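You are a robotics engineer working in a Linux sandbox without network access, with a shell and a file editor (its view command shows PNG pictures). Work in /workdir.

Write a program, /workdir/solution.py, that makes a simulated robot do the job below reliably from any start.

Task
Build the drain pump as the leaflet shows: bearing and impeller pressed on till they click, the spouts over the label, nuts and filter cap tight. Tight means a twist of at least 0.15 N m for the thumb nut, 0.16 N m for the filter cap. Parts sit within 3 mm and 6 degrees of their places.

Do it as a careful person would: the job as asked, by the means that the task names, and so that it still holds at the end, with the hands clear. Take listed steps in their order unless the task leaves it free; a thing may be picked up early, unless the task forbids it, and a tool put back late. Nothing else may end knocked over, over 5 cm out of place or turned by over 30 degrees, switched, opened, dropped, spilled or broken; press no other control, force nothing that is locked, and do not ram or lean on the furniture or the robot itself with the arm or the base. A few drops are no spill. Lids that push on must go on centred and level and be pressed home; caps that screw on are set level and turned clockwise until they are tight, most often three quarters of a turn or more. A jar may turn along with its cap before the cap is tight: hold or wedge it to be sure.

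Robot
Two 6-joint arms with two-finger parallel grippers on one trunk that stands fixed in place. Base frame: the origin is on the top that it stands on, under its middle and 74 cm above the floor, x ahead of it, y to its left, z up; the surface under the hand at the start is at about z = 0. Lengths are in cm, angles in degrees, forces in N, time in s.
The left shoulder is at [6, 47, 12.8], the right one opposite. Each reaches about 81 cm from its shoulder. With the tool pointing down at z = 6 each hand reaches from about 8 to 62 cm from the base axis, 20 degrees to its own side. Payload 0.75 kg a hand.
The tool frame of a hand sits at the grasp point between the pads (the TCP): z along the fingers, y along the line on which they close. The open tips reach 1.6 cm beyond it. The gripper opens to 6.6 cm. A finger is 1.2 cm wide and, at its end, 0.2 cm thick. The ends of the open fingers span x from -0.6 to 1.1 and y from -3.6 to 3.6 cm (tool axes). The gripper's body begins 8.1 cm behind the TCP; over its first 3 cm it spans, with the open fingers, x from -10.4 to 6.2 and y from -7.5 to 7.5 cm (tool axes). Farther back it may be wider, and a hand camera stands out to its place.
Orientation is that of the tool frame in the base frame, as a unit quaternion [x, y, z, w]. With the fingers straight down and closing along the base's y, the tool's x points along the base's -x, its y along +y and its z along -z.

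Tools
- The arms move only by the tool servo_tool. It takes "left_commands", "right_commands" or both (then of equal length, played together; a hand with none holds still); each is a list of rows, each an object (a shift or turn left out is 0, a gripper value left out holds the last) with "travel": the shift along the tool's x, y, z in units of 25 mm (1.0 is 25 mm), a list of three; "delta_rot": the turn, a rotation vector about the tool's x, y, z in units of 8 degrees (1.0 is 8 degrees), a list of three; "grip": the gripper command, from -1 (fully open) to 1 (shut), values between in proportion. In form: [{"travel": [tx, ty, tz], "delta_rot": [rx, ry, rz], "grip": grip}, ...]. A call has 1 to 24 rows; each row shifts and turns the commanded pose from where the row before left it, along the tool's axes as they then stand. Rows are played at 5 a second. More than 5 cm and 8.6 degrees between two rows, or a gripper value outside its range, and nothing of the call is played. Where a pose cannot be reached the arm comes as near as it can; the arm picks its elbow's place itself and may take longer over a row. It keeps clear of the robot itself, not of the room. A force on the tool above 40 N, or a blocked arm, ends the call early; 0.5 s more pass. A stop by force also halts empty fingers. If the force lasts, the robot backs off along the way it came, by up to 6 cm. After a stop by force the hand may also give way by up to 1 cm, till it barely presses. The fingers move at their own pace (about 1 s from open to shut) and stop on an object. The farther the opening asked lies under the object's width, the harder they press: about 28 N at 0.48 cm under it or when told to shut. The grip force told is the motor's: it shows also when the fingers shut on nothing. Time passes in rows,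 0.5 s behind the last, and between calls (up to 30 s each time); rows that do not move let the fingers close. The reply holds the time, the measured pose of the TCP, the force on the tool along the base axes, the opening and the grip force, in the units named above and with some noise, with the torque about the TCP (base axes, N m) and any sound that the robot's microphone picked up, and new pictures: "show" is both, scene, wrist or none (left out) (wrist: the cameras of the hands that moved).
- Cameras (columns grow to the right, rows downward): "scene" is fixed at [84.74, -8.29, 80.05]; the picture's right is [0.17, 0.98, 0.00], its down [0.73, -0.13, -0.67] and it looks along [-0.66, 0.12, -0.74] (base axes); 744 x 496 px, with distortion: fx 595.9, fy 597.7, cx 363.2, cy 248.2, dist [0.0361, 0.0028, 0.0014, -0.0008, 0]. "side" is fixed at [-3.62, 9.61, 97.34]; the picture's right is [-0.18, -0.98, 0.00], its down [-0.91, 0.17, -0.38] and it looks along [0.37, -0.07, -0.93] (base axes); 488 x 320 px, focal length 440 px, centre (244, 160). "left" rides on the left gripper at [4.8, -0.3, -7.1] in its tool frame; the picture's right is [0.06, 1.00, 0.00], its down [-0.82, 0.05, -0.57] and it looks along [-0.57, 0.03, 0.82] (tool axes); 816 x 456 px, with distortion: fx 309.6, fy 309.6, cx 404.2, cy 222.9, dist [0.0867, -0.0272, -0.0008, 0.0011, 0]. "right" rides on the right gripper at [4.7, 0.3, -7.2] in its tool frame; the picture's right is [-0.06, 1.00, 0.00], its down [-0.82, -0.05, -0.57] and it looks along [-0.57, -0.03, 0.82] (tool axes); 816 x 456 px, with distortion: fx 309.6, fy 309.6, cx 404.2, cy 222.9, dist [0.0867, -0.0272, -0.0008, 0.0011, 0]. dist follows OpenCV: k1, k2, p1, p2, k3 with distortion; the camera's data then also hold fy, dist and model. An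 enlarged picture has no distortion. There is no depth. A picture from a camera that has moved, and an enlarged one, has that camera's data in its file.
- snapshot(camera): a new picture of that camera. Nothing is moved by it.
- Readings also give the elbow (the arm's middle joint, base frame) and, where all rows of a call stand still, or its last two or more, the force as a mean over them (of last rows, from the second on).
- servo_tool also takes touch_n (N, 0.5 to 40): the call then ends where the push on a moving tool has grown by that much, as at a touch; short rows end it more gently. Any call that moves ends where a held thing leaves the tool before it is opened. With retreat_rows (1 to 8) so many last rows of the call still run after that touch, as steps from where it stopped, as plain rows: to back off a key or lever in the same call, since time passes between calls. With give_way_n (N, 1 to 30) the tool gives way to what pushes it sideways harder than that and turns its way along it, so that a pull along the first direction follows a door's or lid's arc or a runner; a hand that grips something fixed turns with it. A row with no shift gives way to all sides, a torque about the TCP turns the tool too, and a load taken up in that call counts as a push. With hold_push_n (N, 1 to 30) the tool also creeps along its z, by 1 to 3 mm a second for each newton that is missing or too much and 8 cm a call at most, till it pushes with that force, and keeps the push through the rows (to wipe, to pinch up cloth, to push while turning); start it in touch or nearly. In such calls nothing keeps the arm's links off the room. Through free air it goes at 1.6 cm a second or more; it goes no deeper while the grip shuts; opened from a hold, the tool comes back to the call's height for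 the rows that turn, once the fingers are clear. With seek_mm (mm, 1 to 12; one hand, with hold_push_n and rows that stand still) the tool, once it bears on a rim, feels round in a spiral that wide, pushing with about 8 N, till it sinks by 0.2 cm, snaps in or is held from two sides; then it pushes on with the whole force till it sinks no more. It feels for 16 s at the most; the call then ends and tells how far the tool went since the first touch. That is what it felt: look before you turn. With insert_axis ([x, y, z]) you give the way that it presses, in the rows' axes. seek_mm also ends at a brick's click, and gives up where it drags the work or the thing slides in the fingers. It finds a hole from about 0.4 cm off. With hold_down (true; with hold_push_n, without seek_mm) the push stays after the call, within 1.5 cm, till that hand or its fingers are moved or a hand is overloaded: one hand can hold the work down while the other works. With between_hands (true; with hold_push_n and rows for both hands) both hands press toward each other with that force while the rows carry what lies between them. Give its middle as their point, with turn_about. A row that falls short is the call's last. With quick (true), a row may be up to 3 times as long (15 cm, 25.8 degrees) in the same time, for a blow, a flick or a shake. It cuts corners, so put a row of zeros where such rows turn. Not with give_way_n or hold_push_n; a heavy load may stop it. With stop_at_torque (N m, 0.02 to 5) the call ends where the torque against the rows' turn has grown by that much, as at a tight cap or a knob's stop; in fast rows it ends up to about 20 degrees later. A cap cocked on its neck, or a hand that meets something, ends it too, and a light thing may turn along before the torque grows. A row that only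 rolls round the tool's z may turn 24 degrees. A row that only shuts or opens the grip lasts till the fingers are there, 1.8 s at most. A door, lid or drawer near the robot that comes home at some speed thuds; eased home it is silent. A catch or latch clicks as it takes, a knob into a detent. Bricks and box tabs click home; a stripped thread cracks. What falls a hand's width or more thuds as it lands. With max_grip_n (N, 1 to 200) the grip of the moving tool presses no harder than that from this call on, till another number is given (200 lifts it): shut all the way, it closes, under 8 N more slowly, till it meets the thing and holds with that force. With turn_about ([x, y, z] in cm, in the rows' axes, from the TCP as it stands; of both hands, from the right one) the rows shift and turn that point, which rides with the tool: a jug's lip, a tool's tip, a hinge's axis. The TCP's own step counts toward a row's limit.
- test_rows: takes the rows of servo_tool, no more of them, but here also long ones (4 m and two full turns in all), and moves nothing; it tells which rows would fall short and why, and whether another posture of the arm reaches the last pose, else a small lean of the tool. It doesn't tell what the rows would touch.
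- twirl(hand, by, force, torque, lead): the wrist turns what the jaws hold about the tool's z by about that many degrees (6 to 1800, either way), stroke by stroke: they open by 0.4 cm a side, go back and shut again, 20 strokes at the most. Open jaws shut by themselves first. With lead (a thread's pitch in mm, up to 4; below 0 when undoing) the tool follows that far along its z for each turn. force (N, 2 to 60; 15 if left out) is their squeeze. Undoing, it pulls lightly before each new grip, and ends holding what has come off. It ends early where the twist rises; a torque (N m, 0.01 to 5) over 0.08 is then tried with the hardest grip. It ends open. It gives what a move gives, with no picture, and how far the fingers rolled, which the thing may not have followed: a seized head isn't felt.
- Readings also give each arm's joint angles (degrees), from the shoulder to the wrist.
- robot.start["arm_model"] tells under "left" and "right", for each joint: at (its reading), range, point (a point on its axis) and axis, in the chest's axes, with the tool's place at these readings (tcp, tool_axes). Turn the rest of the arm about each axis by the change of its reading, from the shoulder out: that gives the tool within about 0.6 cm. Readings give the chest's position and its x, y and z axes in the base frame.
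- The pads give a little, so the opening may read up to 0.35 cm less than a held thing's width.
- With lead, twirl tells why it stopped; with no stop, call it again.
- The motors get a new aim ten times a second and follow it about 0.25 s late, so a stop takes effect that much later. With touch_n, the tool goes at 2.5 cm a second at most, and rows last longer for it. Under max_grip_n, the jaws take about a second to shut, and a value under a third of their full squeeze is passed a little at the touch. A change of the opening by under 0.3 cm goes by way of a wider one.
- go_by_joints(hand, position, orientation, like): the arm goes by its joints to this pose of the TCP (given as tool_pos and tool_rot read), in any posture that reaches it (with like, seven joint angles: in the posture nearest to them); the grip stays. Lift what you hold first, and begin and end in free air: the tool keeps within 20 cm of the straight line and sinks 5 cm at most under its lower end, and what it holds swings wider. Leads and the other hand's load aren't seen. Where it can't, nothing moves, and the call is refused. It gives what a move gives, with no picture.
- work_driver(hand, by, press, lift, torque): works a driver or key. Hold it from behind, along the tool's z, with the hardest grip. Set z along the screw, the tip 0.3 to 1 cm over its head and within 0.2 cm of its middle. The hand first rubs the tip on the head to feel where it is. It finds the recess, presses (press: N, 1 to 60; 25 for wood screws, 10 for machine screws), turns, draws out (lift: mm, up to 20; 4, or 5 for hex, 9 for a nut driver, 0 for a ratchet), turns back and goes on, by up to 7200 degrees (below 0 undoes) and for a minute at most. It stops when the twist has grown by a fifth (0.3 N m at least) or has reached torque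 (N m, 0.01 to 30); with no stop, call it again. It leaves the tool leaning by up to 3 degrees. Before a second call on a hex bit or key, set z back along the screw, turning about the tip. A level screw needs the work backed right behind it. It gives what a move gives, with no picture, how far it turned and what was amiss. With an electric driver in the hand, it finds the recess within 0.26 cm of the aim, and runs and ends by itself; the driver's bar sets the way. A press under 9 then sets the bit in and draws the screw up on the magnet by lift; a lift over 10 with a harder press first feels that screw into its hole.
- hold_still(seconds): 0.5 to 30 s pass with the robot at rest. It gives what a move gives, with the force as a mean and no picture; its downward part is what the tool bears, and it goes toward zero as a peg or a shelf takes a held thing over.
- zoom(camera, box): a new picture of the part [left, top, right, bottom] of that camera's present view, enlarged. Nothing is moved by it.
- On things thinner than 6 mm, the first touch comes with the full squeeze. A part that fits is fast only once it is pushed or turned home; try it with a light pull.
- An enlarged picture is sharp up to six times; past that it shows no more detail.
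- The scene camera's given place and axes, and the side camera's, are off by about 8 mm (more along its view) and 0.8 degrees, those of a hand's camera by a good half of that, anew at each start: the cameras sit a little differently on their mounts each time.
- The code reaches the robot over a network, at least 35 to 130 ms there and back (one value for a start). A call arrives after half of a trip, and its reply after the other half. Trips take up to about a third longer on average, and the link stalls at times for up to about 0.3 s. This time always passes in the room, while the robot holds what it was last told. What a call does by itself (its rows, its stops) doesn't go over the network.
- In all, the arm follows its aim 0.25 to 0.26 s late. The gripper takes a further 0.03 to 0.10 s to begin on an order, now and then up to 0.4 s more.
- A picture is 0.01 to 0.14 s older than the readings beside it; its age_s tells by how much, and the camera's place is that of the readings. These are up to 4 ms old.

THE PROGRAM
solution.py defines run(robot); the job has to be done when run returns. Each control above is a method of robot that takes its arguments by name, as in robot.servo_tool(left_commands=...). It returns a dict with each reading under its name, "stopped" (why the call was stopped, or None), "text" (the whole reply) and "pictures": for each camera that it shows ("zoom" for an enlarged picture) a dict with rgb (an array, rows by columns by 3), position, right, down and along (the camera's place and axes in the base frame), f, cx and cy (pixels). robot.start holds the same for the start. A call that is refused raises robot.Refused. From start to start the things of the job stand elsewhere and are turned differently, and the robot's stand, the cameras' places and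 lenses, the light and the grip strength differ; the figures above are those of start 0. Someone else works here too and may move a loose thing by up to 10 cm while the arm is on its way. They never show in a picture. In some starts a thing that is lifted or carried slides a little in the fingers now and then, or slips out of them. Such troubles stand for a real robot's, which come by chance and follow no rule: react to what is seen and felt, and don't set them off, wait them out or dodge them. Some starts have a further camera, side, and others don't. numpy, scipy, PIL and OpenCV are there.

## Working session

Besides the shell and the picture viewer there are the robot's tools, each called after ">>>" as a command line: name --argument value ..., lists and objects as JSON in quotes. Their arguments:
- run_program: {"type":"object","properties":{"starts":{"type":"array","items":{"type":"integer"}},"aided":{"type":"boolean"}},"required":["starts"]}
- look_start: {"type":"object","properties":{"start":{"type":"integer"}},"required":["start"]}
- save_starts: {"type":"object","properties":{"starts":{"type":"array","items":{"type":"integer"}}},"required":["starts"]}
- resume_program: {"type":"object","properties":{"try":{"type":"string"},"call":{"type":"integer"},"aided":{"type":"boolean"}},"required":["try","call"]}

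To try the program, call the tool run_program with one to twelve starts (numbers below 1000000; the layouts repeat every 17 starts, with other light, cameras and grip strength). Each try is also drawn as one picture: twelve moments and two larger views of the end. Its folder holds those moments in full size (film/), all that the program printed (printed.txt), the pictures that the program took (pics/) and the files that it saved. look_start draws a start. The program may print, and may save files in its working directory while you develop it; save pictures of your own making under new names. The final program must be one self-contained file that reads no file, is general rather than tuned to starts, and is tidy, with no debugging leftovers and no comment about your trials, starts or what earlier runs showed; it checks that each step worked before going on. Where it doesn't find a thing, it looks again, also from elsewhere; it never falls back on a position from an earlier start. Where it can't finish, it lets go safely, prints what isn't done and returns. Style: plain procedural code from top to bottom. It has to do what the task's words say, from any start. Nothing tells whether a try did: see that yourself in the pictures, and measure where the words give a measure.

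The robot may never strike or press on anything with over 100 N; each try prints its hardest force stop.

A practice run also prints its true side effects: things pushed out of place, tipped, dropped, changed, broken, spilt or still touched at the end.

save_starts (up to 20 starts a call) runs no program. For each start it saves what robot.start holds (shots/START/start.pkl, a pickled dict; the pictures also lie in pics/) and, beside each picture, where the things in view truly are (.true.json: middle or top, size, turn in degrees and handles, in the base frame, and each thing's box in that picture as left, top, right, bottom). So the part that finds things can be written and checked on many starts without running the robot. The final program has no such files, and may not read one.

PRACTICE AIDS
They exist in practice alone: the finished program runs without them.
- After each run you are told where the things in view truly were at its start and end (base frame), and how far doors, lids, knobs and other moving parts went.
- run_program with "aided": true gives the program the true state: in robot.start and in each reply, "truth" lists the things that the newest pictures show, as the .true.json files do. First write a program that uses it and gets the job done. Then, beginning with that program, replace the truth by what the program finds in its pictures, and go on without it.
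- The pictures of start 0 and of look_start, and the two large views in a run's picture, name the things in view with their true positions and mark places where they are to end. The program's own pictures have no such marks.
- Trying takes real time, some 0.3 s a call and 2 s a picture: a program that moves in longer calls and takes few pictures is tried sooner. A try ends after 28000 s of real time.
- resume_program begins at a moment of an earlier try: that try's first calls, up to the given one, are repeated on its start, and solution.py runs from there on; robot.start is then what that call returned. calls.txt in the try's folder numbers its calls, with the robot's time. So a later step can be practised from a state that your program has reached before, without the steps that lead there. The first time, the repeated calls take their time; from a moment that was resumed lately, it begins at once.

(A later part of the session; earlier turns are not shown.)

View /workdir/pics/all140.png

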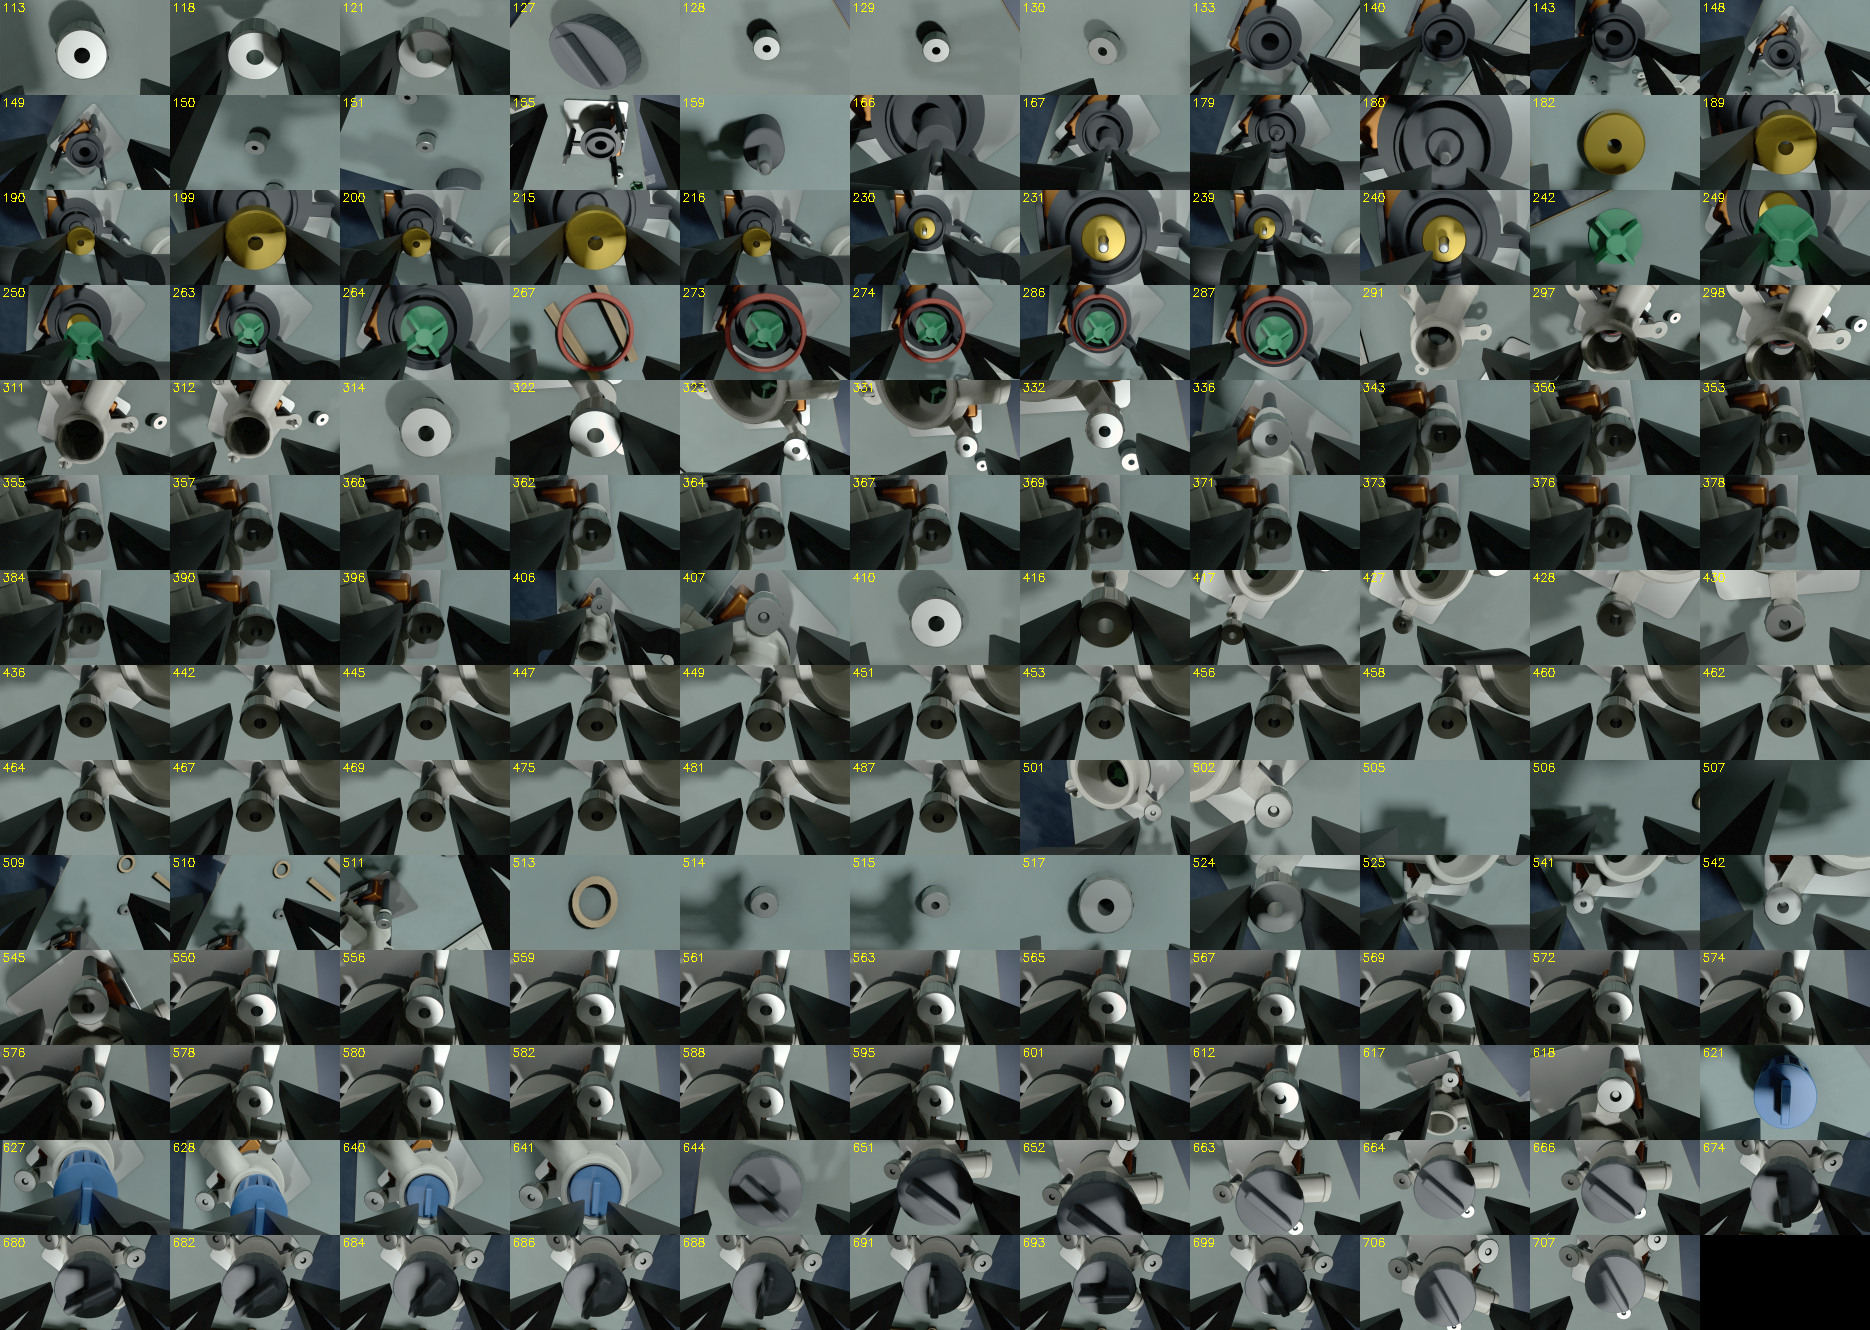

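View /workdir/pics/all134.png

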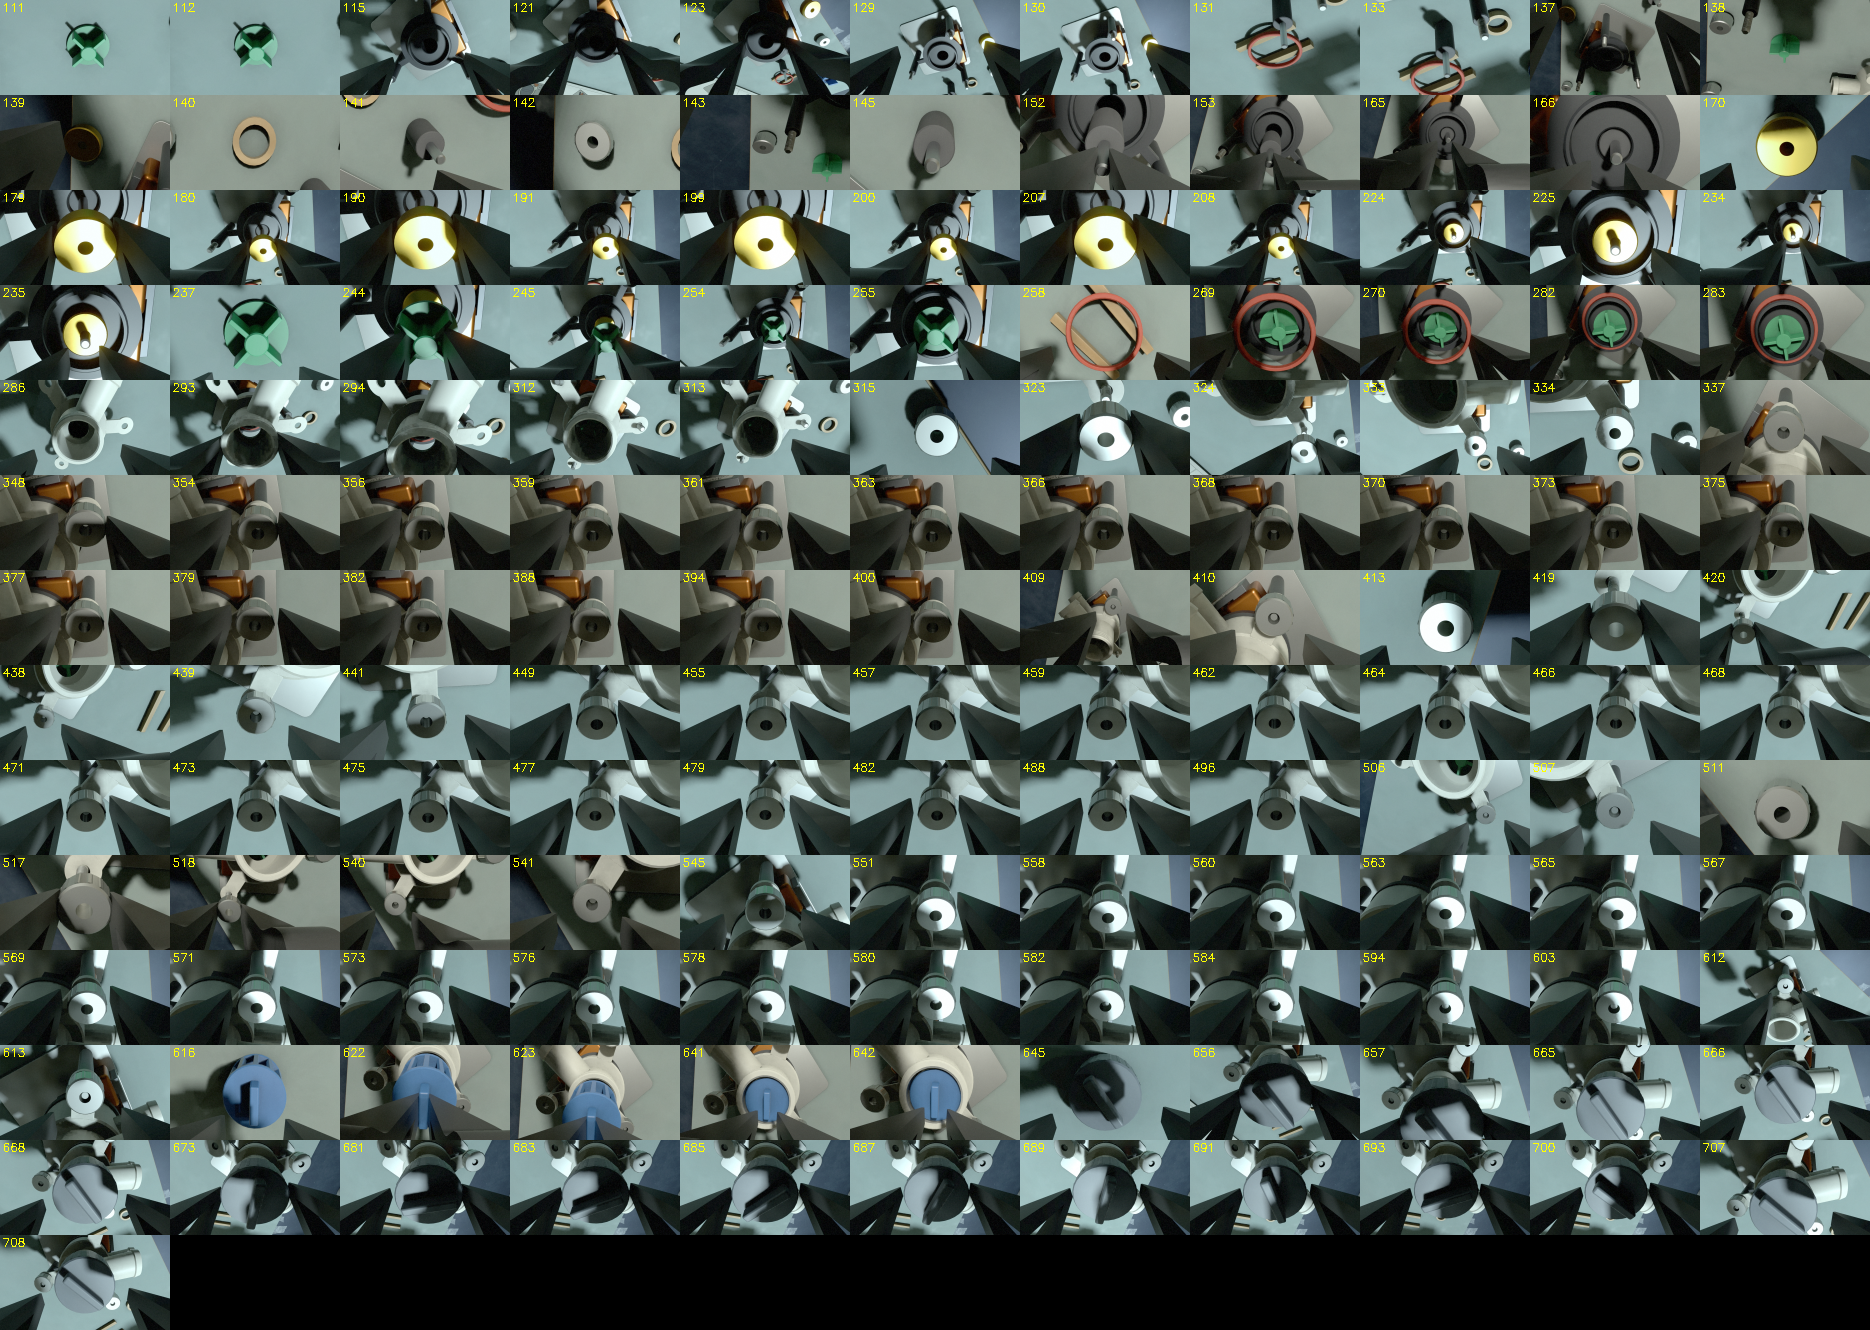

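View /workdir/pics/all133.png

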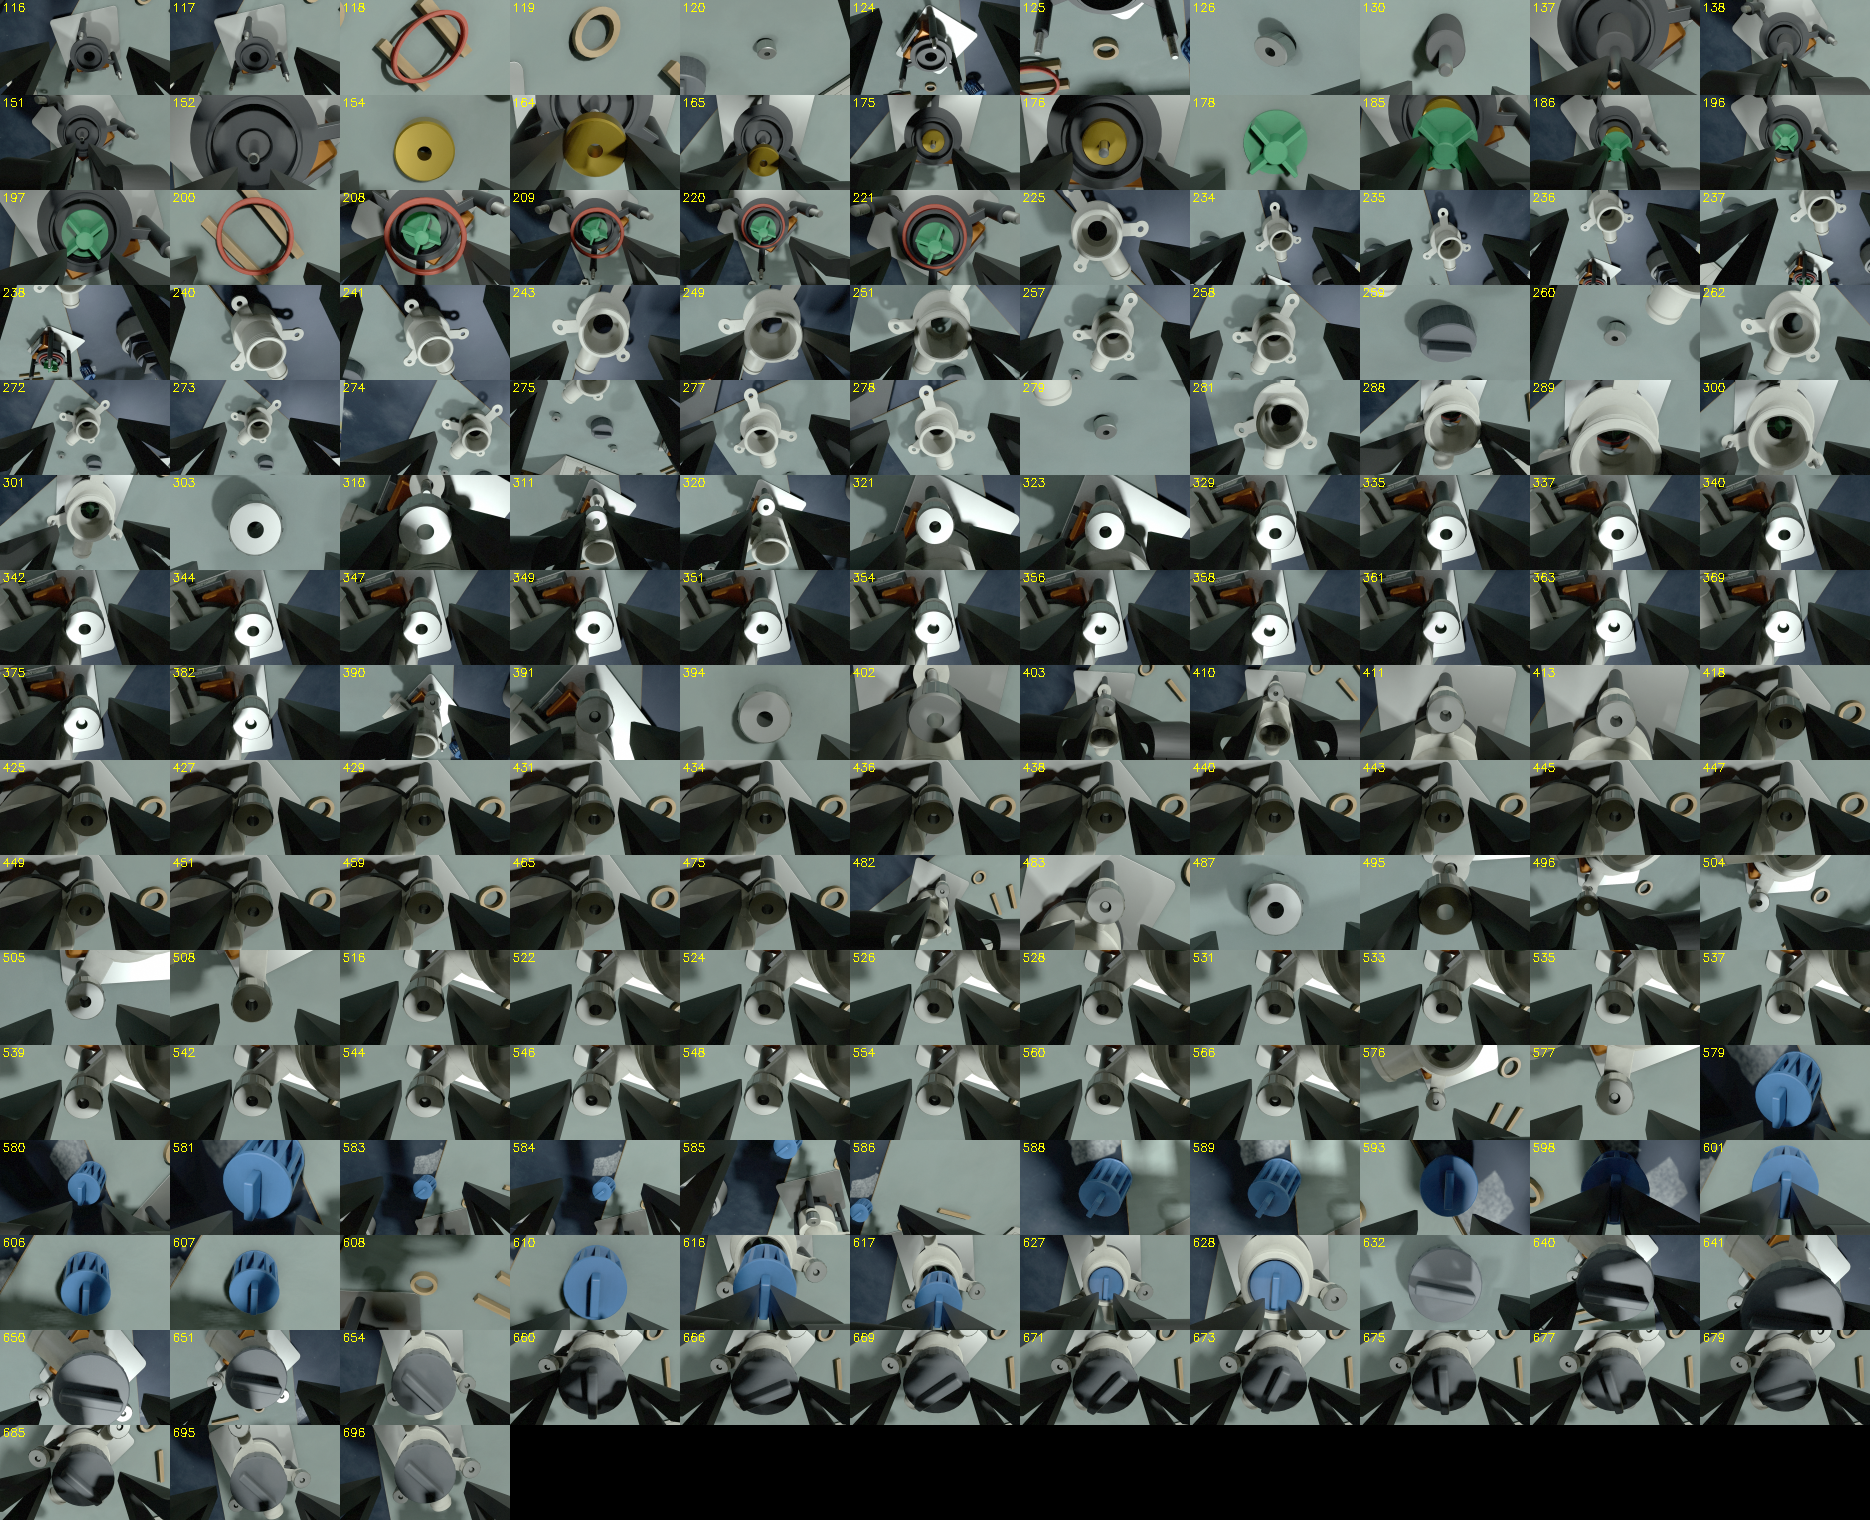

